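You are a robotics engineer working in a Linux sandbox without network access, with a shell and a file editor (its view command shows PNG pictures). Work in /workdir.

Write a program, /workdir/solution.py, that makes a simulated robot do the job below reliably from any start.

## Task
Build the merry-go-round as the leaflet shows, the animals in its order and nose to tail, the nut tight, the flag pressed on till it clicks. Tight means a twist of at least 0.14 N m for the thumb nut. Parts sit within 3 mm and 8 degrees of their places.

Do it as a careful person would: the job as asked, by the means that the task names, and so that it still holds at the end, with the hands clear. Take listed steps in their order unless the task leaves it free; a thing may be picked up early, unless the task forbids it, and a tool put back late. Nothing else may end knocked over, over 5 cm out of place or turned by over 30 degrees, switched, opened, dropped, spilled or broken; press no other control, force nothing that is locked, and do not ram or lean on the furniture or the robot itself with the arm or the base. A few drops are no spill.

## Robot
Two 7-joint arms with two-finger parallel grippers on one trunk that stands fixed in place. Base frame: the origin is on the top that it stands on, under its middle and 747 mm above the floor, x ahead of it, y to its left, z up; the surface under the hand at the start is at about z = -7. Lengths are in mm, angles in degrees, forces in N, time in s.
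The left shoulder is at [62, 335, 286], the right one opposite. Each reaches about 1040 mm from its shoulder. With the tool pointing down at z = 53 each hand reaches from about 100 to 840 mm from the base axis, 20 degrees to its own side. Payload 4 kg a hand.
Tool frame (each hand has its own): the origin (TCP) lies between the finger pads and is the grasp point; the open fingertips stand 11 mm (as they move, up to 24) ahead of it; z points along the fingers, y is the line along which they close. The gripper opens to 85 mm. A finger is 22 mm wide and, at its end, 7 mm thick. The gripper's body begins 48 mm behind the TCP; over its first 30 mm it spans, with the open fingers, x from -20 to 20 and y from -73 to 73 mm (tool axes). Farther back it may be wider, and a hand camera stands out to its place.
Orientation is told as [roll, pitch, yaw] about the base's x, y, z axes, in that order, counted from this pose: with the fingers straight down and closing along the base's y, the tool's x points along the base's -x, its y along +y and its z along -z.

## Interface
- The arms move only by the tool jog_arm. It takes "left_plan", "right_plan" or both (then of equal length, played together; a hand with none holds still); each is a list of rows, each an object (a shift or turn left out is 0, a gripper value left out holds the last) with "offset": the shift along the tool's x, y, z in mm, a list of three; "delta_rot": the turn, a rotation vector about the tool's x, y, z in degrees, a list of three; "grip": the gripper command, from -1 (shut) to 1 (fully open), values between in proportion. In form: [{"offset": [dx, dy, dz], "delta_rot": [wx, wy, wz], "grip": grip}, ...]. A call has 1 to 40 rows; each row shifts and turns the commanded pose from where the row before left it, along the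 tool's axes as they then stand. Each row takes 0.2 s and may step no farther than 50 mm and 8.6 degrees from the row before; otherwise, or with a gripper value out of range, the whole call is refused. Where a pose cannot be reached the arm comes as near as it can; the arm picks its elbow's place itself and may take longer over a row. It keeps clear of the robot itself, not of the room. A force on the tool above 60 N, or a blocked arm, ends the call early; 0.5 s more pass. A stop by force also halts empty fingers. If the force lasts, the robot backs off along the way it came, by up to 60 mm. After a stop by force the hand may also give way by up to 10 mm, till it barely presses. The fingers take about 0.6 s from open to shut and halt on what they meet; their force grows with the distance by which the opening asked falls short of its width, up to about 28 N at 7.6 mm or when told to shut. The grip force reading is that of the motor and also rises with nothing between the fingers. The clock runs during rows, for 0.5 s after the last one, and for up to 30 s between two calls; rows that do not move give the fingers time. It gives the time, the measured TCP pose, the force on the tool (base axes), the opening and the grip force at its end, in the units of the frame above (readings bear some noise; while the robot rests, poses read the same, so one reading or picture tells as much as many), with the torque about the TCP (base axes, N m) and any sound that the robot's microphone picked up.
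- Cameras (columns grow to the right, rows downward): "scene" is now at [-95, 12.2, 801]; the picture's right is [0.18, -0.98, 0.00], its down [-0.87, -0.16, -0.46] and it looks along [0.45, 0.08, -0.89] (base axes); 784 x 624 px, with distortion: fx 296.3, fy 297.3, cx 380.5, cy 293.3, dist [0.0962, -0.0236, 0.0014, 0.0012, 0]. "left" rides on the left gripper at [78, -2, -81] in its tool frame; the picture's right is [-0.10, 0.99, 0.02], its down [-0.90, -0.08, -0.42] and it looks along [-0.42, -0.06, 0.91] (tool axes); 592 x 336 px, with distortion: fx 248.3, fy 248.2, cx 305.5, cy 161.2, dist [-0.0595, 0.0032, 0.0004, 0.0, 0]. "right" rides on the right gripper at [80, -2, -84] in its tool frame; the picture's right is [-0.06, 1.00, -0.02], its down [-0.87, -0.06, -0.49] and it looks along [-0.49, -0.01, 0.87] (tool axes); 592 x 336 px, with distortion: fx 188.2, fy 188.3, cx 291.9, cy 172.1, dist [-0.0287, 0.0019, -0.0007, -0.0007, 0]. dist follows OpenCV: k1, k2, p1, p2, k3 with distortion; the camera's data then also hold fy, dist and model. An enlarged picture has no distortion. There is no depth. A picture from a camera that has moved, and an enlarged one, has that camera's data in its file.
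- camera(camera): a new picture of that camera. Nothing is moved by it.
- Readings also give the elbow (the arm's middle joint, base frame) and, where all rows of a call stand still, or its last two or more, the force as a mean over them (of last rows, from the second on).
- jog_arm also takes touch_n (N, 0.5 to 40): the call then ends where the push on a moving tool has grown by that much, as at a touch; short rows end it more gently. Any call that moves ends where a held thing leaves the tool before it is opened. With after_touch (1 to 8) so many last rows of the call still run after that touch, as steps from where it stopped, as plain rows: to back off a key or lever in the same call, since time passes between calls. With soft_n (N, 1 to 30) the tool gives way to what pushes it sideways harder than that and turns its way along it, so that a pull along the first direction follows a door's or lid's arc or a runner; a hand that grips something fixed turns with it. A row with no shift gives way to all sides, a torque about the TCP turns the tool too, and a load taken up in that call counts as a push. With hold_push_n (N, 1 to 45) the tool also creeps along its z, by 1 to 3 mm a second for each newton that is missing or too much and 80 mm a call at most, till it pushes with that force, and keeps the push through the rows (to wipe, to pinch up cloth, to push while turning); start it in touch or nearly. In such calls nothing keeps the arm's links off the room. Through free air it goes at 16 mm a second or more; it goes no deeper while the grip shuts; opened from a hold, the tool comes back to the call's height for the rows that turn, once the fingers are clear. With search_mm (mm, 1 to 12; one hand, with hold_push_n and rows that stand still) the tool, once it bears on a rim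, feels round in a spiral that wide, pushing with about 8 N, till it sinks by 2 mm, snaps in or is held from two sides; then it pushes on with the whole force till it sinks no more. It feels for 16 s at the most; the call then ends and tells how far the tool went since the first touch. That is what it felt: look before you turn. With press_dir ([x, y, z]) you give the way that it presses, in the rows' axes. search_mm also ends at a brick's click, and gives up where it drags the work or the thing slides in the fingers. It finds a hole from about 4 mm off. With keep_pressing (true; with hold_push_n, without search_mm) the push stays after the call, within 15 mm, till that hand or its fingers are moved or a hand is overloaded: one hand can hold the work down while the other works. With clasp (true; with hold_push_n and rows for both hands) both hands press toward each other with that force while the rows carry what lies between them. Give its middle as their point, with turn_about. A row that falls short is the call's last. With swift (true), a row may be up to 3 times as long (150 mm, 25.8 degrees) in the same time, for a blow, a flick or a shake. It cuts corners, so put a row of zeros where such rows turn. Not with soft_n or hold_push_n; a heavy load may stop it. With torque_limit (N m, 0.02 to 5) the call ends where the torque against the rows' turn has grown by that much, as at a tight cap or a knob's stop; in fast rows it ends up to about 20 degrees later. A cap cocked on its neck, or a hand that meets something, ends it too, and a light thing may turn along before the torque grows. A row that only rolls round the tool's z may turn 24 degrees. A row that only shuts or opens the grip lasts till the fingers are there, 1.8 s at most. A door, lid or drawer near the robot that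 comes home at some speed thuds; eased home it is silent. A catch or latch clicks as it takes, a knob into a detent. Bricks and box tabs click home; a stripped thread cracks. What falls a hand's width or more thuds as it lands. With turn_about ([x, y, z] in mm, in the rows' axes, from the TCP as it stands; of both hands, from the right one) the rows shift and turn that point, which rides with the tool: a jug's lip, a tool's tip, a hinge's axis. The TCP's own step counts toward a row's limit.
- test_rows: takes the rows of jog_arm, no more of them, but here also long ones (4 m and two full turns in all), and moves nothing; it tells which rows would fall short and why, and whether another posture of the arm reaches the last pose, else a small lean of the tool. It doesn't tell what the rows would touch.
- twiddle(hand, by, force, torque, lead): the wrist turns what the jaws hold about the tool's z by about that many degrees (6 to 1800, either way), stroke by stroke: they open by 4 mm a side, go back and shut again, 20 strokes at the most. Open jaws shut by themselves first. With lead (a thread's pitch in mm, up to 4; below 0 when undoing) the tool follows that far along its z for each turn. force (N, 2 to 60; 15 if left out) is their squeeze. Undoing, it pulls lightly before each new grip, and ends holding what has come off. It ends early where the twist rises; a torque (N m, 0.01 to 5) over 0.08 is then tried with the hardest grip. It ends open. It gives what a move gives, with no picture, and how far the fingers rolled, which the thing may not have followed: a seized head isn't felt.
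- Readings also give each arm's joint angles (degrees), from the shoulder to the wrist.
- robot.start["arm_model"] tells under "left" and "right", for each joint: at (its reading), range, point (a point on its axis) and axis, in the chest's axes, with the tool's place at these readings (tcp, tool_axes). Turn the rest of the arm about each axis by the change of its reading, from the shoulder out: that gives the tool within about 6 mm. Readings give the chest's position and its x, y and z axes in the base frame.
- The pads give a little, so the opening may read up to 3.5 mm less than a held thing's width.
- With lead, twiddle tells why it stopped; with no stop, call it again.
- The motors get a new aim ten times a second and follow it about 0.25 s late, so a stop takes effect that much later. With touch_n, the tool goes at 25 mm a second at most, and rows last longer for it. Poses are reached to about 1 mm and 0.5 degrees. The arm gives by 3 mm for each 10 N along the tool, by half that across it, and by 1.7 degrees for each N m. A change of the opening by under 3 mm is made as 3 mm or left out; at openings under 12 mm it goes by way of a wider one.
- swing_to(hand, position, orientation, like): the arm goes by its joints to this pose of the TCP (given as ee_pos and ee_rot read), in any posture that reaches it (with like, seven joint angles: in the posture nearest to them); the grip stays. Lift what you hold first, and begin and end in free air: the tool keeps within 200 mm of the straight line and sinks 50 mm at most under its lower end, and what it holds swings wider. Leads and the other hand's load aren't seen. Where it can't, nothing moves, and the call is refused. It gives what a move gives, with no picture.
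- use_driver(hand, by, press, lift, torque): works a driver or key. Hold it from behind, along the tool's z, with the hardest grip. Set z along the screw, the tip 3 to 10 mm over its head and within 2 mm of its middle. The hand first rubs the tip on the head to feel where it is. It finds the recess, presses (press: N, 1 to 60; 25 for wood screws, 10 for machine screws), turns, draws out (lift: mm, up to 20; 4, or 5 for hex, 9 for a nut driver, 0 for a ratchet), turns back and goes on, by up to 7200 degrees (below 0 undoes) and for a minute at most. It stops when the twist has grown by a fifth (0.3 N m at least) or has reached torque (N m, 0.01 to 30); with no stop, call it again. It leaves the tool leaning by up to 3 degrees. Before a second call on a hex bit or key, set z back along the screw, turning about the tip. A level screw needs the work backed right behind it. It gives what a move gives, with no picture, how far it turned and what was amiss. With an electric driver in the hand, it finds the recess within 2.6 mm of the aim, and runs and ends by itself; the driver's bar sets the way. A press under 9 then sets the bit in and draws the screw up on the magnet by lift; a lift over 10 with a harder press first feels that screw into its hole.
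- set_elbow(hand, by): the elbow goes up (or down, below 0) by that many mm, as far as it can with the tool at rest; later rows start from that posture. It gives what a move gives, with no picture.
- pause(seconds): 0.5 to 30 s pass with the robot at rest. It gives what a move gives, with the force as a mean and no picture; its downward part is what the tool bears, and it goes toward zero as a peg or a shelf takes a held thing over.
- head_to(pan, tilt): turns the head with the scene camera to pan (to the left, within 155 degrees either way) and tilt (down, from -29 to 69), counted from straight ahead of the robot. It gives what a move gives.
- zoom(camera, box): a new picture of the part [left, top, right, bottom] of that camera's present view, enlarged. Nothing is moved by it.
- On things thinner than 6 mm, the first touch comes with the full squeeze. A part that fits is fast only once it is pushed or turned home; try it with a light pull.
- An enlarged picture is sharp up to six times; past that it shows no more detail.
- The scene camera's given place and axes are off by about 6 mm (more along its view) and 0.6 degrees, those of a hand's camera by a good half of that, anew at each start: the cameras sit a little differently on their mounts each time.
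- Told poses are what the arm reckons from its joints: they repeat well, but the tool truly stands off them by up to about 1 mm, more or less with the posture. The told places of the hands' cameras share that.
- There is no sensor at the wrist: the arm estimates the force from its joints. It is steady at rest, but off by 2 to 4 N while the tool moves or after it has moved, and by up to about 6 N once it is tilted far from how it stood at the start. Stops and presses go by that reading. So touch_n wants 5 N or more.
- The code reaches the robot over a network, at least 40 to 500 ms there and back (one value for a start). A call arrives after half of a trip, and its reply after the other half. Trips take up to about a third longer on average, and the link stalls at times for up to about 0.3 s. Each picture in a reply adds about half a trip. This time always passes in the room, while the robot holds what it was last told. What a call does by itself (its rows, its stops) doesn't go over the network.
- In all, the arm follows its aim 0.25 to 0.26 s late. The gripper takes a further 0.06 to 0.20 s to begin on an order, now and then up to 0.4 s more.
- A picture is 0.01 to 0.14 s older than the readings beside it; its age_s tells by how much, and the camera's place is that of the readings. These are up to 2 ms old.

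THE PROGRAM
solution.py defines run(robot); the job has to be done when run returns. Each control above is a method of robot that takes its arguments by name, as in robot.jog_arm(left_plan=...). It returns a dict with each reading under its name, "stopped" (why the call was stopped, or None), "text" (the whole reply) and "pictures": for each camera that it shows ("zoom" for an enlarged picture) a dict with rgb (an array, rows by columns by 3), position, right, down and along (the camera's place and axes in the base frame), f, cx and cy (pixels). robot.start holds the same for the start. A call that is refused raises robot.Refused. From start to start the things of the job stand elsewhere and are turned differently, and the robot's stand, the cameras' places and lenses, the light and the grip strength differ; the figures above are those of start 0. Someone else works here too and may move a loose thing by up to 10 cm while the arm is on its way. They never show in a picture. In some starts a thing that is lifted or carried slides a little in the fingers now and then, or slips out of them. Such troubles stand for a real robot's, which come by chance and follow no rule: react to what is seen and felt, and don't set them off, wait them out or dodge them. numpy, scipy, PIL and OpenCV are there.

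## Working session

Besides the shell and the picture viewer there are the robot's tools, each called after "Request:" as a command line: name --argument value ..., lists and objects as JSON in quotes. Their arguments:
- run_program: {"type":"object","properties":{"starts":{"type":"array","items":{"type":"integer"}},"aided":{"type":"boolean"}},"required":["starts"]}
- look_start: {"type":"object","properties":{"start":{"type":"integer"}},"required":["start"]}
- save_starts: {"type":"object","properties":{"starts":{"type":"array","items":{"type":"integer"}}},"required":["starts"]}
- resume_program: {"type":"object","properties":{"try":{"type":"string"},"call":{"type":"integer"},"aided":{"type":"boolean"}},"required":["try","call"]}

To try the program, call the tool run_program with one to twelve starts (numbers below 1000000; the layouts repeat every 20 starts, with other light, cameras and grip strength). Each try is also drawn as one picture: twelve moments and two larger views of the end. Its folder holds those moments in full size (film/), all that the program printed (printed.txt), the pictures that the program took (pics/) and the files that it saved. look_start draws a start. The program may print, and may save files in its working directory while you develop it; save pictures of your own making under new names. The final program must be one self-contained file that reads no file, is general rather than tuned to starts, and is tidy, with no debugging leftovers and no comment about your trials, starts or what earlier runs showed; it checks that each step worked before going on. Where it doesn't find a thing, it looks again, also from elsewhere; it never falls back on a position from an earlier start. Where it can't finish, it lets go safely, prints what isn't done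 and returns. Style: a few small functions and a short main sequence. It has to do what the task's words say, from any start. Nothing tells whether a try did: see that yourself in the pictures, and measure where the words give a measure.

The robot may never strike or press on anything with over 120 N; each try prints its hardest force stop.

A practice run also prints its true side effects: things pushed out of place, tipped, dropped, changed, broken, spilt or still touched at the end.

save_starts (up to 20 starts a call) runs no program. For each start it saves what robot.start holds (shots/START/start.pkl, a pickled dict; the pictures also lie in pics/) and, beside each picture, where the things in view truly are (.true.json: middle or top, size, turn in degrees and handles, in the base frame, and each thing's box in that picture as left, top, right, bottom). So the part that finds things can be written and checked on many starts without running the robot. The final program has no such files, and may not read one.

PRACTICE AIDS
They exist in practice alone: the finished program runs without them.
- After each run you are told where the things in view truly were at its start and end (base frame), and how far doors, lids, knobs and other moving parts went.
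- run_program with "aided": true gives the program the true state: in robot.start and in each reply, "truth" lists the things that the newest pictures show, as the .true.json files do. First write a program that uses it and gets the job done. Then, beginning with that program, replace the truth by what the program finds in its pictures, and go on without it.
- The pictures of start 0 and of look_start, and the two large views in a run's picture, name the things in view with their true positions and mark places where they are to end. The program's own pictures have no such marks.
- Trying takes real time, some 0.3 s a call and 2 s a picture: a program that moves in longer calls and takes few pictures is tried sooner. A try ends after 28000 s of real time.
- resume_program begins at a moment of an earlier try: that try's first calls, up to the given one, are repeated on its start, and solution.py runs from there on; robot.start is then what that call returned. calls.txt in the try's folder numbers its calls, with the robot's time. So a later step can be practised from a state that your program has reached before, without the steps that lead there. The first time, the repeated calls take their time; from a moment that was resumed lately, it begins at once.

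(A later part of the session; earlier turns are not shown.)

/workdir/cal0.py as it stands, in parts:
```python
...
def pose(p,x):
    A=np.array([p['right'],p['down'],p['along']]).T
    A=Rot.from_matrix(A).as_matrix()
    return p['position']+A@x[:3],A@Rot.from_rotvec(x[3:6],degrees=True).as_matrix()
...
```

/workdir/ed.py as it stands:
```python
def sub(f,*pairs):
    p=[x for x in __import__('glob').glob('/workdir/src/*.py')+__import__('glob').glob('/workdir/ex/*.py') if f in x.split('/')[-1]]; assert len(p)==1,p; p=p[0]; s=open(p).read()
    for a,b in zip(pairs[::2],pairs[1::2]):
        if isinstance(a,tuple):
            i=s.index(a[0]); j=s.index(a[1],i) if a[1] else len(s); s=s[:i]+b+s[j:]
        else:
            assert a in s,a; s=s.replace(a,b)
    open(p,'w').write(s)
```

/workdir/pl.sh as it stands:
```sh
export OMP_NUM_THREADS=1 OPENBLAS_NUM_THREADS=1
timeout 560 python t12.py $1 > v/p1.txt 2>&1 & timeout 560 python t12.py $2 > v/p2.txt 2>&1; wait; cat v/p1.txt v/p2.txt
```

```bash
cd /workdir && python - <<'E'
from ed import sub
sub('build',"max(30, 200 - pose[2, 3])","max(60, 260 - pose[2, 3])")
E
bash pl.sh "2 3 6 7" "15 19 13"
```

```text
2 coll (-120,36)r>(-180,36) m6 | deck (-5,-36)l>(36,-36) | STROKEl (71,10)>(-108,10)13 NOWAY | hors (178,22)x-10>(162,22) | elep (0,-22)x10>(72,-22) | STROKEl (72,10)>(-122,10)12 NOWAY | parr (178,22)x-8>(147,22) | fish (-2,-22)x8>(57,-22) | colu (-40,-36)r>(-40,-36) | roof (20,-29)l>(20,-29) | nut (140,43)r>(140,43) m6 | flag (176,-2)r>(-68,-22) RACK | flag (22,-28)r>(120,68) 121
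3 coll (-180,43)r>(140,43) | deck (-93,-50)r>(-54,-50) NOWAY | hors (-8,-29)x8>(-36,-29) | elep (-8,-22)x10>(53,-22) | STROKEl (53,10)>(-141,10)12 | parr (-10,-29)x6>(-51,-29) | STROKEr (-51,10)>(-111,10)5 | fish (-8,-22)x8>(-21,-22) | colu (-20,-36)r>(-40,-36) | roof (20,-22)l>(20,-22) | nut (-20,-14)r>(-20,-14) | STROKEr (-180,22)>(-180,22)2 | flag (-27,-14)r>(106,-14) RACK | flag (16,-20)r>(120,76) 144
6 coll (-180,43)r>(160,43) | deck (-167,36)l>(180,36) | hors (4,-29)x9>(-17,-29) | !!elephant | parr (4,-29)x8>(-17,-29) | STROKEl (162,10)>(87,10)6 | fish (7,-29)x8>(-2,-29) | colu (-20,-36)r>(-20,-36) | roof (160,36)l>(-180,36) | nut (-40,-14)r>(-20,-14) | flag (11,-48)r>(140,47) 100
7 coll (120,36)r>(140,36) | deck (128,36)l>(-144,36) | STROKEr (180,10)>(-120,10)5 | hors (-6,-29)x9>(-30,-29) | STROKEr (-30,10)>(-104,10)6 | elep (-6,-22)x10>(-14,-22) | parr (-6,-22)x8>(75,-22) | STROKEl (75,10)>(-119,10)12 m0.5 | fish (174,22)x-8>(150,22) | colu (-40,-36)r>(-40,-36) | roof (120,29)l>(-160,29) | nut (20,-14)r>(80,-14) | STROKEr (160,22)>(160,22)2 | flag (-46,-42)r>(108,-22) RACK | flag (18,-20)r>(120,76) 118
15 coll (-180,36)r>(160,36) | deck (-116,-50)l>(36,-50) NOWAY | STROKEl (90,10)>(15,10)6 | hors (5,-22)x10>(105,-22) | elep (-175,22)x-6>(-164,22) | STROKEl (-164,10)>(90,10)8 | parr (5,-22)x10>(0,-22) | STROKEr (-179,10)>(-104,10)6 | fish (5,-22)x8>(-14,-22) | colu (-20,-36)r>(-20,-36) | roof (0,-14)l>(0,-14) | nut (-20,-29)r>(-19,-29) | flag (-157,-20)r>(120,76) 101
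19 coll (-160,36)r>(-180,36) | deck (116,36)l>(-162,36) | STROKEr (-72,10)>(-177,10)8 | hors (-5,-29)x7>(92,-29) | elep (-8,-22)x10>(2,-22) | parr (172,22)x-8>(-87,22) | STROKEl (92,10)>(-117,10)11 | fish (172,22)x-8>(152,22) | colu (-40,-36)r>(-40,-36) | roof (20,-14)l>(20,-14) | STROKEr (-160,7)>(-160,7)2 | nut (-17,-14)r>(0,-14) | flag (28,-6)l>(-74,14) RACK NOWAY | flag (16,-28)r>(120,68) 121
13 coll (-59,36)r>(160,36) | deck (62,50) NOWAYr>(144,50) NOWAY | STROKEr (-36,10)>(-96,10)5 | hors (8,-22)x9>(-6,-22) | STROKEl (-6,10)>(68,10)6 | elep (-172,29)x-5>(159,29) | STROKEl (158,10)>(84,10)6 | parr (9,-22)x9>(-6,-22) | STROKEr (173,10)>(-126,10)5 | fish (8,-22)x8>(-36,-22) | colu (-40,-29)r>(-40,-29) | roof (20,-22)l>(20,-22) | nut (-40,-14)r>(-40,-14) | flag (114,1)r>(120,97) 132
```

```bash
cd /workdir && ls && cat mk.sh && wc -l src/* && cat src/a_pose.py src/b_shapes.py
```

```text
__pycache__
cal.pkl
cal0.py
cal1.py
dev.py
ed.py
ex
keep.pkl
lg.sh
mk.sh
mont.py
mv.py
old
pics
pl.sh
raw.py
runs
sh.py
shots
solution.py
src
start0
t1.py
t10.py
t11.py
t12.py
t13.py
t14.py
t15.py
t16.py
t17.py
t18.py
t19.py
t2.py
t20.py
t21.py
t22.py
t3.py
t4.py
t5.py
t6.py
t7.py
t8.py
t9.py
tr.py
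v
x4.npy
cd /workdir; cat src/*.py "$@" > solution.py; python -m py_compile solution.py && wc -l solution.py
  104 src/a_pose.py
  214 src/b_shapes.py
  145 src/c_vision.py
  113 src/e_room.py
  183 src/f_hand.py
  156 src/g_find.py
  257 src/h_build.py
   96 src/m_main.py
 1268 total
"""Builds the merry-go-round from its leaflet.

Every thing has a small solid model. Colour tells where to look for it, its edges in enlarged
pictures give its pose, and the same model keeps the hands clear of it.
Poses are 4 x 4 matrices; lengths are in mm, angles in degrees.
"""
from contextlib import suppress
from copy import copy
from functools import lru_cache
from itertools import product
from operator import itemgetter

import cv2
import numpy as np
from numpy.linalg import inv, norm
from scipy.optimize import least_squares, linear_sum_assignment
from scipy.spatial.transform import Rotation


class Trouble(Exception):
    """A step did not work out."""


# ---------------------------------------------------------------- poses and arm kinematics

def shift(x=0.0, y=0.0, z=0.0):
    pose = np.eye(4)
    pose[:3, 3] = x, y, z
    return pose


def turn(axes, degrees):
    pose = np.eye(4)
    pose[:3, :3] = Rotation.from_euler(axes, degrees, degrees=True).as_matrix()
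    return pose


def from_vector(six):
    """The pose for a shift and a rotation vector."""
    pose = shift(*six[:3])
    pose[:3, :3] = cv2.Rodrigues(np.radians(six[3:6]))[0]
    return pose


def to_vector(pose):
    return np.r_[pose[:3, 3], Rotation.from_matrix(pose[:3, :3]).as_rotvec(degrees=True)]


def apply(pose, points):
    return np.asarray(points) @ pose[:3, :3].T + pose[:3, 3]


def unit(vectors):
    return vectors / (norm(vectors, axis=-1, keepdims=True) + 1e-9)


def bearing(vector):
    return np.degrees(np.arctan2(vector[1], vector[0]))


def tilt(pose):
    return np.degrees(np.arccos(np.clip(pose[2, 2], -1, 1)))


def level(pose):
    return shift(*pose[:3, 3]) @ turn('z', bearing(pose[:, 0]))


def scaled(pose, scale):
    return shift(*pose[:3, 3] * (scale - 1)) @ pose


def tool_at(point, yaw, lean):
    """A tool pose with the fingers down, leaning towards its camera (or away, below 0)."""
    return shift(*point) @ turn('yz', [180 - lean, yaw])


UPPER_ARM, FOREARM, WRIST = 420.8, 314.3, 309.5


def forward(shoulder, q):
    """The tool pose for six joint angles, with the elbow straight above the arm."""
    return (shift(*shoulder) @ turn('ZY', q[:2]) @ shift(z=UPPER_ARM) @ turn('y', q[2])
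            @ shift(z=FOREARM) @ turn('ZYZ', q[3:]) @ shift(z=WRIST) @ turn('z', 180))


def posture(shoulder, pose):
    """The six joint angles that give a tool pose."""
    wrist = apply(pose, [0, 0, -WRIST]) - shoulder
    span = np.clip(norm(wrist), 150, 730)
    bend = np.arccos((span ** 2 - UPPER_ARM ** 2 - FOREARM ** 2) / (2 * UPPER_ARM * FOREARM))
    pitch = np.degrees(np.arccos(unit(wrist)[2]) - np.arcsin(FOREARM * np.sin(bend) / span))
    pan, bend = bearing(wrist), np.degrees(bend)
    rest = turn('ZY', [pan, pitch + bend]).T[:3, :3] @ pose[:3, :3] * [-1, -1, 1]
    return np.array([pan, pitch, bend, bearing(rest[:, 2]), tilt(rest), bearing(rest[2] * [-1, 1, 1])])


def cheapest(options, surcharge):
    """The item of (cost, item) pairs that costs least with its surcharge; None if all cost infinitely much."""
    best = np.inf, None
    for cost, item in sorted(options, key=itemgetter(0)):
        if cost < best[0] - 0.3:
            best = min(best, (cost + surcharge(item), item), key=itemgetter(0))
    return best[1]

# ---------------------------------------------------------------- models of the things

def pairs(*numbers):
    """Points of a plane, as complex numbers."""
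    return np.reshape(numbers, (-1, 2)) @ [1, 1j]


def oval(x, z, long, short, angle=0):
    rim = np.exp(2j * np.pi * np.arange(14) / 14)
    return x + 1j * z + (long * rim.real + 1j * short * rim.imag) * np.exp(1j * np.radians(angle))


def rectangle(left, right, bottom, top):
    return pairs(left, bottom, right, bottom, right, top, left, top)


def upright(point, y=0.0):
    return np.array([point.real, y, point.imag])


def dots(outline, spacing):
    """Points along a closed outline, each with the direction of its side."""
    for start, side in zip(outline, np.roll(outline, -1) - outline):
        count = int(np.ceil(abs(side) / spacing))
        for k in range(count):
            yield start + side * (k + 0.5) / count, side / abs(side)


class Solid:
    """An anticlockwise outline in the x-z plane, spun round z or drawn out along y.

    Its edges are rows of point, direction and the normals of the two faces that meet there.
    Paint is a list of outlines on the flat faces; on a spun solid, a corner without a bend is paint.
    """

    def __init__(self, outline, thickness=None, paint=(), pose=np.eye(4)):
        self.outline, self.thickness, self.to_local = outline, thickness, inv(pose)
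        self.sides = np.roll(outline, -1) - outline
        normals = -1j * self.sides / abs(self.sides)
        corners = [[upright(v) for v in row] for row in zip(outline, np.roll(normals, 1), normals)]
        spacing = max(2, np.ptp(outline.real) / 25, np.ptp(outline.imag) / 25)
        rows = self.drawn_edges(corners, spacing, paint) if thickness else self.spun_edges(corners, spacing)
        self.edges = np.array(list(rows)) @ pose[:3, :3].T
        self.edges[:, 0] += pose[:3, 3]

    def spun_edges(self, corners, spacing):
        across = np.array([0, 1.0, 0])
        rings = [([point, across, a, b], int(np.clip(3 * point[0], 12, 72))) for point, a, b in corners if point[0]]
        for point, way in dots(self.outline, spacing):
            normal, bend = upright(-1j * way), across * way.imag * np.tan(np.pi / 48)
            if way.imag > 0.5:
                rings.append(([upright(point), upright(way), normal - bend, normal + bend], 48))
        for edge, count in rings:
            yield from np.array(edge) @ Rotation.from_euler('z', np.c_[:count] * 2 * np.pi / count).as_matrix()

    def drawn_edges(self, corners, spacing, paint):
        across, half = np.array([0, 1.0, 0]), self.thickness / 2
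        for (point, a, b), y in product(corners, (-0.6, 0, 0.6)):
            yield point + across * y * half, across, a, b
        for face, line in product((-1, 1), (self.outline, *paint)):
            for point, way in dots(line, spacing):
                other = upright(-1j * way) if line is self.outline else across * face
                yield upright(point, half * face), upright(way), across * face, other

    def distance(self, points):
        """How far points lie outside the solid (below 0 inside)."""
        x, y, z = apply(self.to_local, points).T
        offset = ((x if self.thickness else np.hypot(x, y)) + 1j * z)[:, None] - self.outline
        gap = abs(offset - np.clip((offset / self.sides).real, 0, 1) * self.sides).min(1)
        gap[np.angle(np.roll(offset, -1, 1) * offset.conj()).sum(1) > np.pi] *= -1
        if not self.thickness:
            return gap
        beside = abs(y) - self.thickness / 2
        return np.where((gap > 0) & (beside > 0), np.hypot(gap, beside), np.maximum(gap, beside))


def ring(radius, height, bore, stripes=()):
    return [Solid(np.r_[bore, radius + 1j * np.r_[0, stripes, height], bore + 1j * height])]


def animal(saddle, eye, *body):
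    foot = pairs(-4, 4, -12, 4, -12, 0, -7, 0, -7, -9, 7, -9, 7, 0, 12, 0, 12, 4, 4, 4)
    return [Solid(np.r_[foot, pairs(*body)], 10, [oval(*saddle), oval(*eye, 1.5, 1.5)[::2]])]


def block(length, width, height, top):
    outline = rectangle(-length / 2, length / 2, -width / 2, width / 2)
    return Solid(outline, height, pose=top @ shift(z=-height / 2) @ turn('x', -90))


SHEET = shift(z=9) @ turn('xz', [-31, -90])  # the leaflet leans back
DECK_SLOTS = [turn('z', 90 * k) @ shift(50, 0, 10) @ turn('z', 90) for k in range(4)]
RACK_SLOTS = [shift(40, y, 14) for y in (-105, -35, 35, 105)]
SHAPES = {
    'base': [Solid(pairs(0, 0, 77.6, 0, 77.6, 15.2, 77.2, 16, 76.2, 16.8, 68, 20, 4, 20, 4, 140, 3, 142,
                         3, 158.5, 1.5, 161, 0, 161))],
    'collar': ring(13, 10, 4.5),
    'deck': [Solid(pairs(4.4, 0, 71.9, 0, 71.9, 10, 15, 10, 15, 28, 4.4, 28))]
            + [block(15, 11, 9, slot) for slot in DECK_SLOTS],
    'column': ring(11, 44, 4.5, [6, 9, 20, 23, 34, 37]),
    'roof': [Solid(np.r_[4.4, 75, np.interp([75, 72, 66, 48, 45, 28, 24, 15], [15, 75], [15 + 20j, 75 + 4j]),
                         15 + 32j, 4.4 + 32j])],
    'nut': ring(14, 13, 4.3),
    'flag': [Solid(pairs(3, 0, 9, 0, 9, 15, 1.8, 18.5, 1.8, 46, 0, 46, 0, 13, 3, 13)),
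             Solid(pairs(1, 30, 21, 38, 1, 46), 2)],
    'horse': animal((-3, 30.4, 6, 4), (17, 43.3), 4, 20.3, 9.2, 22, 17.8, 11.1, 21.6, 12.8, 13.2, 25.6,
                    17.5, 38.7, 24, 36, 25.5, 39.9, 16.6, 48.2, 14.8, 48.2, 13, 52, 12, 47.5, 6.4, 34.4,
                    -3, 35.6, -10, 34.6, -15, 31.7, -24.6, 28.7, -23.6, 22.6, -17.2, 26.6, -16.8, 24.6,
                    -21.5, 12.5, -18, 10.7, -10, 21.3, -4, 20.2),
    'elephant': animal((-6.1, 34.6, 7.9, 7), (16.9, 38.4), 4, 20, 5, 20, 5.8, 10, 12.8, 10, 12.9, 26.8,
                       18.6, 28.2, 22, 16.8, 25.7, 17.6, 22.8, 36, 21.6, 41, 17.8, 45.4, 13, 47, 8.5, 45.6,
                       4.3, 42.2, -3.5, 44, -11, 42.7, -16, 40, -19.6, 35.8, -20.8, 31, -19.6, 26.3,
                       -17.8, 23.6, -16.8, 10.2, -9.9, 10.2, -9, 19, -4, 18),
    'parrot': animal((0, 28.3, 8.9, 4.5, 35), (15, 44.3), 4, 21, 7.5, 23.3, 11.5, 26.6, 14.2, 30.8,
                     15.2, 35.6, 19, 38.5, 23.7, 37.9, 23.7, 43.7, 19.3, 46.3, 17, 49.2, 13, 50.3, 9, 49.1,
                     6, 45.6, 5.5, 40.4, 0, 39.3, -5, 36.3, -9.3, 30, -11.3, 24.1, -25.4, 15, -23.7, 10.2,
                     -9, 18.3, -4, 19),
    'fish': animal((2, 30.2, 6.9, 4.1, -15), (17, 33.2), 4, 20.6, 12, 21.5, 18.3, 23.8, 22.4, 27.4,
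                   23.9, 31.5, 22.4, 35.8, 18.3, 39.3, 12, 41.6, 8, 42.2, -2.9, 49.4, -3.9, 41, -8.4, 39.3,
                   -13.4, 34.4, -24.7, 43.4, -22, 32, -24.7, 20.3, -13.4, 29, -12.4, 27.4, -8.4, 24, -4, 22.3),
    'rack': [block(150, 280, 14, shift(z=14))],
    'leaflet': [Solid(rectangle(-210, 210, 0, 297), 2, [rectangle(-200, 200, 10, 266), oval(121, 48, 32, 32)], SHEET)],
}
ANIMALS = ('elephant', 'parrot', 'fish', 'horse')
RINGS = ('collar', 'column', 'nut')

# The patch of colour that gives a thing away: its hue (None for white), its radius and its place.
PATCHES = {
    'base': (223, 70, (0, 0, 18)), 'collar': (46, 12, (0, 0, 7)), 'deck': (46, 65, (0, 0, 10)),
    'column': (130, 12, (0, 0, 33)), 'roof': (358, 65, (0, 0, 12)), 'nut': (268, 13, (0, 0, 8)),
    'flag': (332, 10, (0, 0, 9)), 'horse': (None, 12, (0, 0, 30)), 'elephant': (226, 13, (0, 0, 30)),
    'parrot': (128, 13, (0, 0, 30)), 'fish': (22, 13, (0, 0, 30)), 'rack': (36, 80, (0, 0, 14)),
    'leaflet': (355, 35, apply(SHEET, (121, 0, 48))),
}


class Thing:
    """A model at its size, with the pose where it was last seen (None if that is not known)."""

    def __init__(self, name, scale=1.0, pose=None, solids=None):
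        self.name, self.scale, self.pose = name, scale, pose
        self.solids = solids or SHAPES[name]
        self.edges = np.concatenate([solid.edges for solid in self.solids])
        self.box = np.array([self.edges[:, 0].min(0), self.edges[:, 0].max(0)])
        self.cloud = self.edges[::len(self.edges) // 400 + 1, 0]
        if name in ('base', 'deck'):  # their striped rims show edges that the models do not have
            self.edges = self.edges[self.edges[:, 0, 2] > 9]
        bend = (unit(self.edges[:, 2]) * unit(self.edges[:, 3])).sum(1)
        self.marked = (bend < 0.8) | (bend > 0.9999)

    def at(self, pose, growth=1):
        other = copy(self)
        other.pose, other.scale = pose, self.scale * growth
        return other

    @property
    def middle(self):
        return apply(self.pose, self.box.mean(0) * self.scale)

    @property
    def size(self):
        return np.ptp(self.box, axis=0) * self.scale

    @property
    def points(self):
        return apply(self.pose, self.cloud * self.scale)

    def alike(self):
        """All the poses in which it takes up the same room."""
        if self.name in (*ANIMALS, 'rack', 'leaflet'):
            return [self.pose]
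        if self.name == 'deck':
            return [self.pose @ turn('z', yaw) for yaw in range(0, 360, 90)]
        ends = [self.pose]
        if self.name in RINGS:
            ends.append(self.pose @ shift(z=self.size[2]) @ turn('x', 180))
        return [shift(*end[:3, 3]) @ turn('ZYZ', [bearing(end[:, 2]), tilt(end), spin])
                for end, spin in product(ends, range(0, 360, 20)) if tilt(end) < 135]

    def resting_ways(self):
        """The poses in which it may stand or lie on a level top."""
        ways, yaws = [np.eye(4)], {'deck': range(0, 90, 8), 'rack': range(-40, 41, 4), 'leaflet': range(-32, 33, 4)}
        if self.name == 'flag':
            lying = (96, 76), (96, 128), (96, 180), (96, -128), (96, -76), (73, 80), (73, -80)
            ways = [shift(z=10 * self.scale) @ turn('YZ', angles) for angles in lying]
        elif self.name in ANIMALS:
            ways += [shift(z=self.size[1] / 2) @ turn('x', side) for side in (-90, 90)]
        elif self.name in RINGS:
            ways = [shift(z=self.size[0] / 2) @ turn('y', 90)]
        elif self.name not in yaws:
            return ways
        return [np.eye(4)] + [turn('z', yaw) @ way for yaw in yaws.get(self.name, range(0, 360, 12)) for way in ways]

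    def distance(self, points, far):
        """How far points lie outside it; infinite for those that are clearly farther than far."""
        local = apply(inv(self.pose), points) / self.scale
        near = ((local > self.box[0] - far) & (local < self.box[1] + far)).all(-1)
        gap = np.full(near.shape, np.inf)
        if near.any():
            gap[near] = np.min([solid.distance(local[near]) for solid in self.solids], axis=0) * self.scale
        return gap

    def visible_edges(self, eye, others=()):
        """Points and directions of the edges that show from a place, in the model's own frame."""
        sight = unit(apply(inv(self.pose), eye) / self.scale - self.edges[:, 0])
        facing = (self.edges[:, 2:] * sight[:, None]).sum(2) > 0
        shown = np.where(self.marked, facing.any(1), facing[:, 0] != facing[:, 1])
        edges, sight = self.edges[shown], sight[shown]
        steps = 1 + np.arange(14)[:, None] ** 1.7
        rays = apply(self.pose, (edges[:, :1] + sight[:, None] * steps) * self.scale)
        free = np.all([thing.distance(rays, 0).min(1) > -0.1 for thing in (self, *others)], axis=0)
        return edges[free, 0], edges[free, 1]
```

```bash
cd /workdir && cat src/c_vision.py src/e_room.py
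```

```text
# ---------------------------------------------------------------- seeing

def sample(image, pixels):
    pixels = np.float32(pixels)
    return cv2.remap(image, pixels[..., 0], pixels[..., 1], cv2.INTER_LINEAR)


def evened(normals):
    """Edge normals weighted so that rare directions count as much as common ones."""
    return normals @ np.linalg.cholesky(inv(normals.T @ normals + np.eye(2) / 2))


class Picture:
    """An enlarged, undistorted picture from a hand's camera; blinds ride with the tool and block its view."""

    def __init__(self, hand, data, tool, blinds):
        self.hand, self.tool = hand, tool
        self.focal, self.centre = data['f'], np.array([data['cx'], data['cy']])
        self.rgb = np.float32(data['rgb'] / hand.grey)
        self.fields = {}
        self.clear = np.ones(self.rgb.shape[:2], np.float32)
        for blind in blinds:
            cv2.fillConvexPoly(self.clear, cv2.convexHull(np.int32(self.project(apply(tool, blind)))), 0)

    @property
    def eye(self):
        return (self.tool @ self.hand.mount)[:3, 3]

    def project(self, points):
        local = apply(inv(self.tool @ self.hand.mount), points)
        return local[..., :2] / np.maximum(local[..., 2:], 1) * self.focal + self.centre

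    def sharpness(self, thing):
        """Pixels for each mm at a thing."""
        return self.focal / norm(thing.middle - self.eye)

    def edge_strength(self, pixels, normals, blur, saturate):
        """How well the picture shows edges with these normals at these pixels."""
        blur = max(1, round(blur))
        if blur not in self.fields:
            smooth = cv2.GaussianBlur(3 * self.rgb - 2 * self.rgb.mean(2, keepdims=True), (0, 0), blur)
            slope = (np.gradient(smooth, axis=1) + 1j * np.gradient(smooth, axis=0)) * blur
            field = (slope ** 2).sum(2) * self.clear
            self.fields[blur] = np.float32(np.dstack([field.real, field.imag]))
        field = sample(self.fields[blur], pixels) @ [1, 1j]
        along = (field * (normals @ [1, -1j]) ** 2).real
        return along / (abs(field) + 0.025 ** 2) if saturate else along / np.sqrt(abs(field) + 1e-9)

    def outline(self, thing, others=()):
        """The edge points of a thing that this picture should show, their pixels and normals."""
        points, ways = thing.visible_edges(self.eye, others)
        pixels = self.project(apply(thing.pose, points * thing.scale))
        ahead = self.project(apply(thing.pose, (points + 0.1 * ways) * thing.scale)) - pixels
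        shown = sample(self.clear, pixels[None])[0] > 0.9 if len(pixels) else []
        return points[shown], pixels[shown], unit(ahead[shown, ::-1] * [1, -1])

    def match(self, thing, reach, others=()):
        """Pairs the edge points of a thing with the best edges within reach (mm) of them."""
        points, pixels, normals = self.outline(thing, others)
        if len(points) < 10:
            return []
        reach = max(2.5, reach * self.sharpness(thing))
        steps = np.linspace(-reach, reach, 21)
        strength = self.edge_strength(pixels + normals * steps[:, None, None], normals, reach / 6, False)
        before, here, after = strength[:-2], strength[1:-1], strength[2:]
        peaks = here * (here > before) * (here >= after)
        best = (peaks * np.exp(-(steps[1:-1, None] / reach) ** 2)).argmax(0), np.arange(len(points))
        offset = steps[best[0] + 1] + reach / 20 * ((after - before) / (2 * here - before - after + 1e-9))[best]
        found = peaks[best] > 0.012
        return [(self, points[found], (pixels + normals * offset[:, None])[found], normals[found] * 5 / reach)]

    def score(self, thing, others=()):
        """From 0 to 1: how much of a thing's outline shows where it is thought to be, in all directions."""
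        points, pixels, normals = self.outline(thing, others)
        if len(points) < max(30, len(thing.visible_edges(self.eye)[0]) / 4):
            return 0
        steps = np.linspace(-1, 1, 3)[:, None, None] * max(1, 0.2 * self.sharpness(thing))
        strength = self.edge_strength(pixels + normals * steps, normals, 1, True).max(0)
        return np.linalg.eigvalsh(evened(normals).T * strength @ evened(normals)) @ [0.75, 0.25]

    def tint(self, thing):
        """The share of a thing's place in the picture that has its colour."""
        mask = np.zeros(self.clear.shape, np.uint8)
        cv2.fillConvexPoly(mask, cv2.convexHull(np.int32(self.outline(thing)[1])), 1)
        return likeness(self.rgb, thing.name)[mask > 0].mean()

    def slide(self, thing, reach, step):
        """Slides a thing over the table to where its outline suits best; gives that score and thing."""
        points, _, normals = self.outline(thing)
        if len(points) < 30:
            return 0, thing
        every = len(points) // 100 + 1
        moves = np.mgrid[-reach:reach + 0.1:step, -reach:reach + 0.1:step, :1].reshape(3, -1).T
        pixels = self.project(apply(thing.pose, points[::every] * thing.scale) + moves[:, None])
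        strength = self.edge_strength(pixels, normals[::every], 0.4 * step * self.sharpness(thing), True)
        scores = strength @ (evened(normals[::every]) ** 2).mean(1)
        return scores.max(), thing.at(shift(*moves[scores.argmax()]) @ thing.pose)


def likeness(rgb, name, leeway=18):
    """From 0 to 1 for each pixel: how like the colour of a thing it is."""
    hue, saturation, value = np.moveaxis(cv2.cvtColor(rgb, cv2.COLOR_RGB2HSV), 2, 0)
    if PATCHES[name][0] is None:
        return np.clip(rgb.min(2) - 0.4, 0, 1)
    pale = {'rack': 0.05, 'collar': 0.35, 'deck': 0.35, 'fish': 0.4}.get(name, 0.15)
    off = abs((hue - PATCHES[name][0] + 180) % 360 - 180) / (leeway if 10 < PATCHES[name][0] < 60 else 32)
    return np.clip(2 - 2 * off, 0, 1) * np.clip((saturation - pale) / 0.25, 0, 1) * (value > 0.15)


def solve(change, spread, matches):
    """The thing change(values) that lies best on matched edges; spread is how large the values may be."""
    def misfit(values):
        thing, errors = change(values * spread), []
        for picture, points, pixels, normals in matches:
            errors.extend(((picture.project(apply(thing.pose, points * thing.scale)) - pixels) * normals).sum(1))
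        return np.r_[np.sign(errors) * np.sqrt(np.log1p(np.square(errors))) / 2, values]
    return change(least_squares(misfit, np.zeros(len(spread)), max_nfev=2 * len(spread)).x * spread)


def fit(thing, pictures, spread, reach, others=(), axes=np.eye(4)):
    """Moves a thing onto its edges, by about spread along and round some axes; gives its score and the thing."""
    pivot = shift(*(thing.middle - axes[:3, 3])) @ axes
    rest = inv(pivot) @ thing.pose
    for within in np.geomspace(reach, 0.6, 5):
        matches = [match for picture in pictures for match in picture.match(thing, within, others)]
        thing = solve(lambda six: thing.at(pivot @ from_vector(six) @ rest), spread, matches)
    return np.mean([picture.score(thing, others) for picture in pictures]), thing


SEEN = 0.62  # the score from which a thing counts as seen


def recognise(picture, guesses, reach, others):
    """Scores and things, best first, for those guesses at a thing that the picture bears out."""
    step = max(1.7, guesses[0].size.max() / 45)
    rough = sorted((picture.slide(guess, reach, step) for guess in guesses), key=itemgetter(0))
    fine = [fit(thing, [picture], (5, 5, 5, 3, 3, 5), 1.5 * step, others) for score, thing in rough[-6:] if score > 0.25]
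    return sorted((pair for pair in fine if pair[0] > SEEN), key=itemgetter(0), reverse=True)


def crossing(eyes, points):
    """Where the lines of sight from eyes through points come nearest to each other."""
    across = [np.eye(3) - np.outer(way, way) for way in unit(np.subtract(points, eyes))]
    return np.linalg.lstsq(sum(across), sum(a @ point for a, point in zip(across, points)), rcond=None)[0]


# ---------------------------------------------------------------- the room

HEIGHTS = {'base': 0, 'collar': 20, 'deck': 30, 'column': 58, 'roof': 102, 'nut': 134, 'flag': 150}
ROD_TIP = 161


def plane(height):
    """A grid of points over the table."""
    return np.mgrid[-40:640:2.0, -700:720:2.0, :1].transpose(3, 1, 2, 0)[0] + [0, 0, height]


class Room:
    """What is known about the table and the things on it."""

    def __init__(self):
        self.things = {name: Thing(name) for name in SHAPES}
        self.known, self.built, self.order = set(), ['base'], list(ANIMALS)
        self.table, self.sides, self.growths = -5.0, (-460, 460), (0.93, 1, 1.07)
        arm = [Solid(rectangle(0, 50, -20, 400)), block(112, 112, 30, shift(z=10))]
        mast = [Solid(rectangle(0, 60, -20, 900)), block(145, 110, 80, shift(12, 0, 170))]
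        self.fixtures = [Thing('arm', 1, shift(60, y), arm) for y in (-330, 330)] + [Thing('mast', 1, shift(), mast)]

    def __getitem__(self, name):
        return self.things[name]

    @property
    def anchor(self):
        """The topmost of the large discs on the rod: it shows where the merry-go-round stands."""
        return self[[name for name in self.built if name in ('base', 'deck', 'roof')][-1]]

    def others(self, *names):
        return [self[name] for name in SHAPES if name in self.known and name not in names] + self.fixtures

    def gap(self, thing, *ignored):
        """How far a thing is from the nearest other one, up to 30 mm."""
        return min(other.distance(thing.points, 30).min(initial=30) for other in self.others(thing.name, *ignored))

    def put(self, thing):
        self.things[thing.name] = thing
        self.known.add(thing.name)

    def note(self, thing):
        """Takes over a new sighting. The deck's slots keep their numbers, and what is built moves as one."""
        before = self[thing.name]
        if thing.name == 'deck' and before.pose is not None:
            thing = thing.at(max(thing.alike(), key=lambda pose: pose[:, 0] @ before.pose[:, 0]))
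        if before is self.anchor and before.pose is not None:
            for name in self.built:
                self.put(self[name].at(level(thing.pose) @ inv(level(before.pose)) @ self[name].pose))
        self.put(thing)

    def measure(self, base):
        """Takes the table's height and extent and the size of the kit from the base."""
        self.table, self.growths = base.pose[2, 3], (1,)
        self.sides = min(-460, base.pose[1, 3] - 620), max(460, base.pose[1, 3] + 560)
        self.note(base)
        for name in SHAPES.keys() - {'leaflet'}:
            self[name].scale = base.scale

    def note_tub(self, picture):
        """Makes an obstacle of the blue tub that stands behind the parts, and of all that is behind it."""
        grid = plane(self.table + 100)
        blue = cv2.medianBlur(np.uint8(sample(likeness(picture.rgb, 'base'), picture.project(grid)) > 0.8), 5)
        blue[grid[..., 1] < self['base'].middle[1] + 100] = 0
        for contour in cv2.findContours(cv2.dilate(blue.T, None, iterations=5), cv2.RETR_EXTERNAL, cv2.CHAIN_APPROX_NONE)[0]:
            if np.ptp(contour[..., 1]) > 120:
                corners = cv2.approxPolyDP(contour, 2, True)
                outline = cv2.convexHull(np.int32(np.r_[corners, corners + [125, 0]]))[:, 0] @ [2, 2j]
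                self.fixtures.append(Thing('tub', 1, shift(*grid[0, 0]), [Solid(outline, 100, pose=shift(z=-50) @ turn('x', -90))]))

    def seat(self, name):
        """The pose of a part in the finished merry-go-round."""
        scale = self['base'].scale
        if name in ANIMALS:
            slots = {animal: scaled(slot, scale) for animal, slot in zip(self.order, DECK_SLOTS)}
            deck = max(self['deck'].alike(), key=lambda pose: sum(norm(pose @ slots[animal] - self[animal].pose) < 15
                                                                  for animal in slots if animal in self.built))
            return level(deck) @ slots[name]
        return shift(*self.anchor.pose[:3, 3]) @ shift(z=(HEIGHTS[name] - HEIGHTS[self.anchor.name]) * scale)

    def ground(self, point, name):
        """The height of the top on which a thing would rest at a point."""
        plumb = np.r_[point[:2], self.table] + np.c_[50:-0.1:-0.2] * [0, 0, 1]
        inside = plumb[:, 2] < self.table + 0.1
        for top in self.others(name):
            if top.name in ('rack', 'base', 'deck', 'roof') and name not in ('rack', 'base', 'leaflet'):
                inside |= top.distance(plumb, 1) < 0.1
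        return self[name].pose[2, 3] if name in self.built[1:] else plumb[inside.argmax(), 2]

    def spots(self, picture, name):
        """The likeliest places of a thing by its colour, leaving out what is known to be something else."""
        hue, radius, place = PATCHES[name]
        grid = plane(self.table + place[2])
        like = sample(likeness(picture.rgb, name) * picture.clear, picture.project(grid))
        patch = cv2.GaussianBlur(like, (0, 0), radius / 4) - cv2.GaussianBlur(like, (0, 0), radius * 0.8)
        peaks = (patch == cv2.dilate(patch, np.ones((radius, radius)))) & (patch > 0.05)
        last = self['rack' if name in ANIMALS and self[name].pose is None else name]
        away = 0 if last.pose is None else np.minimum(last.distance(grid[peaks], 200), 200)
        spots = grid[peaks][np.argsort(-patch[peaks] / (away + 100))]
        rays = spots[:, None] + unit(picture.eye - spots)[:, None] * np.c_[-30:400:5]
        mimics = [other for other in self.others(name, 'rack') if other.name not in PATCHES or other.name == 'leaflet'
                  or other.name != 'horse' and np.cos(np.radians(PATCHES[other.name][0] - (hue or 0))) > 0.85]
        return spots[np.all([other.distance(rays, 5).min(1, initial=9) > 3 for other in mimics], axis=0)]

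    def guesses(self, picture, name, spot):
        """A thing in each pose in which it might show its colour at a spot."""
        sight, ground = picture.eye - spot, self.ground(spot, name)
        for way, growth in product(self[name].resting_ways(), self.growths if name == 'base' else [1]):
            patch = apply(way, np.multiply(PATCHES[name][2], self[name].scale))
            place = spot + sight * (ground + patch[2] - spot[2]) / sight[2]
            yield self[name].at(shift(*(place - patch)) @ way, growth)
```

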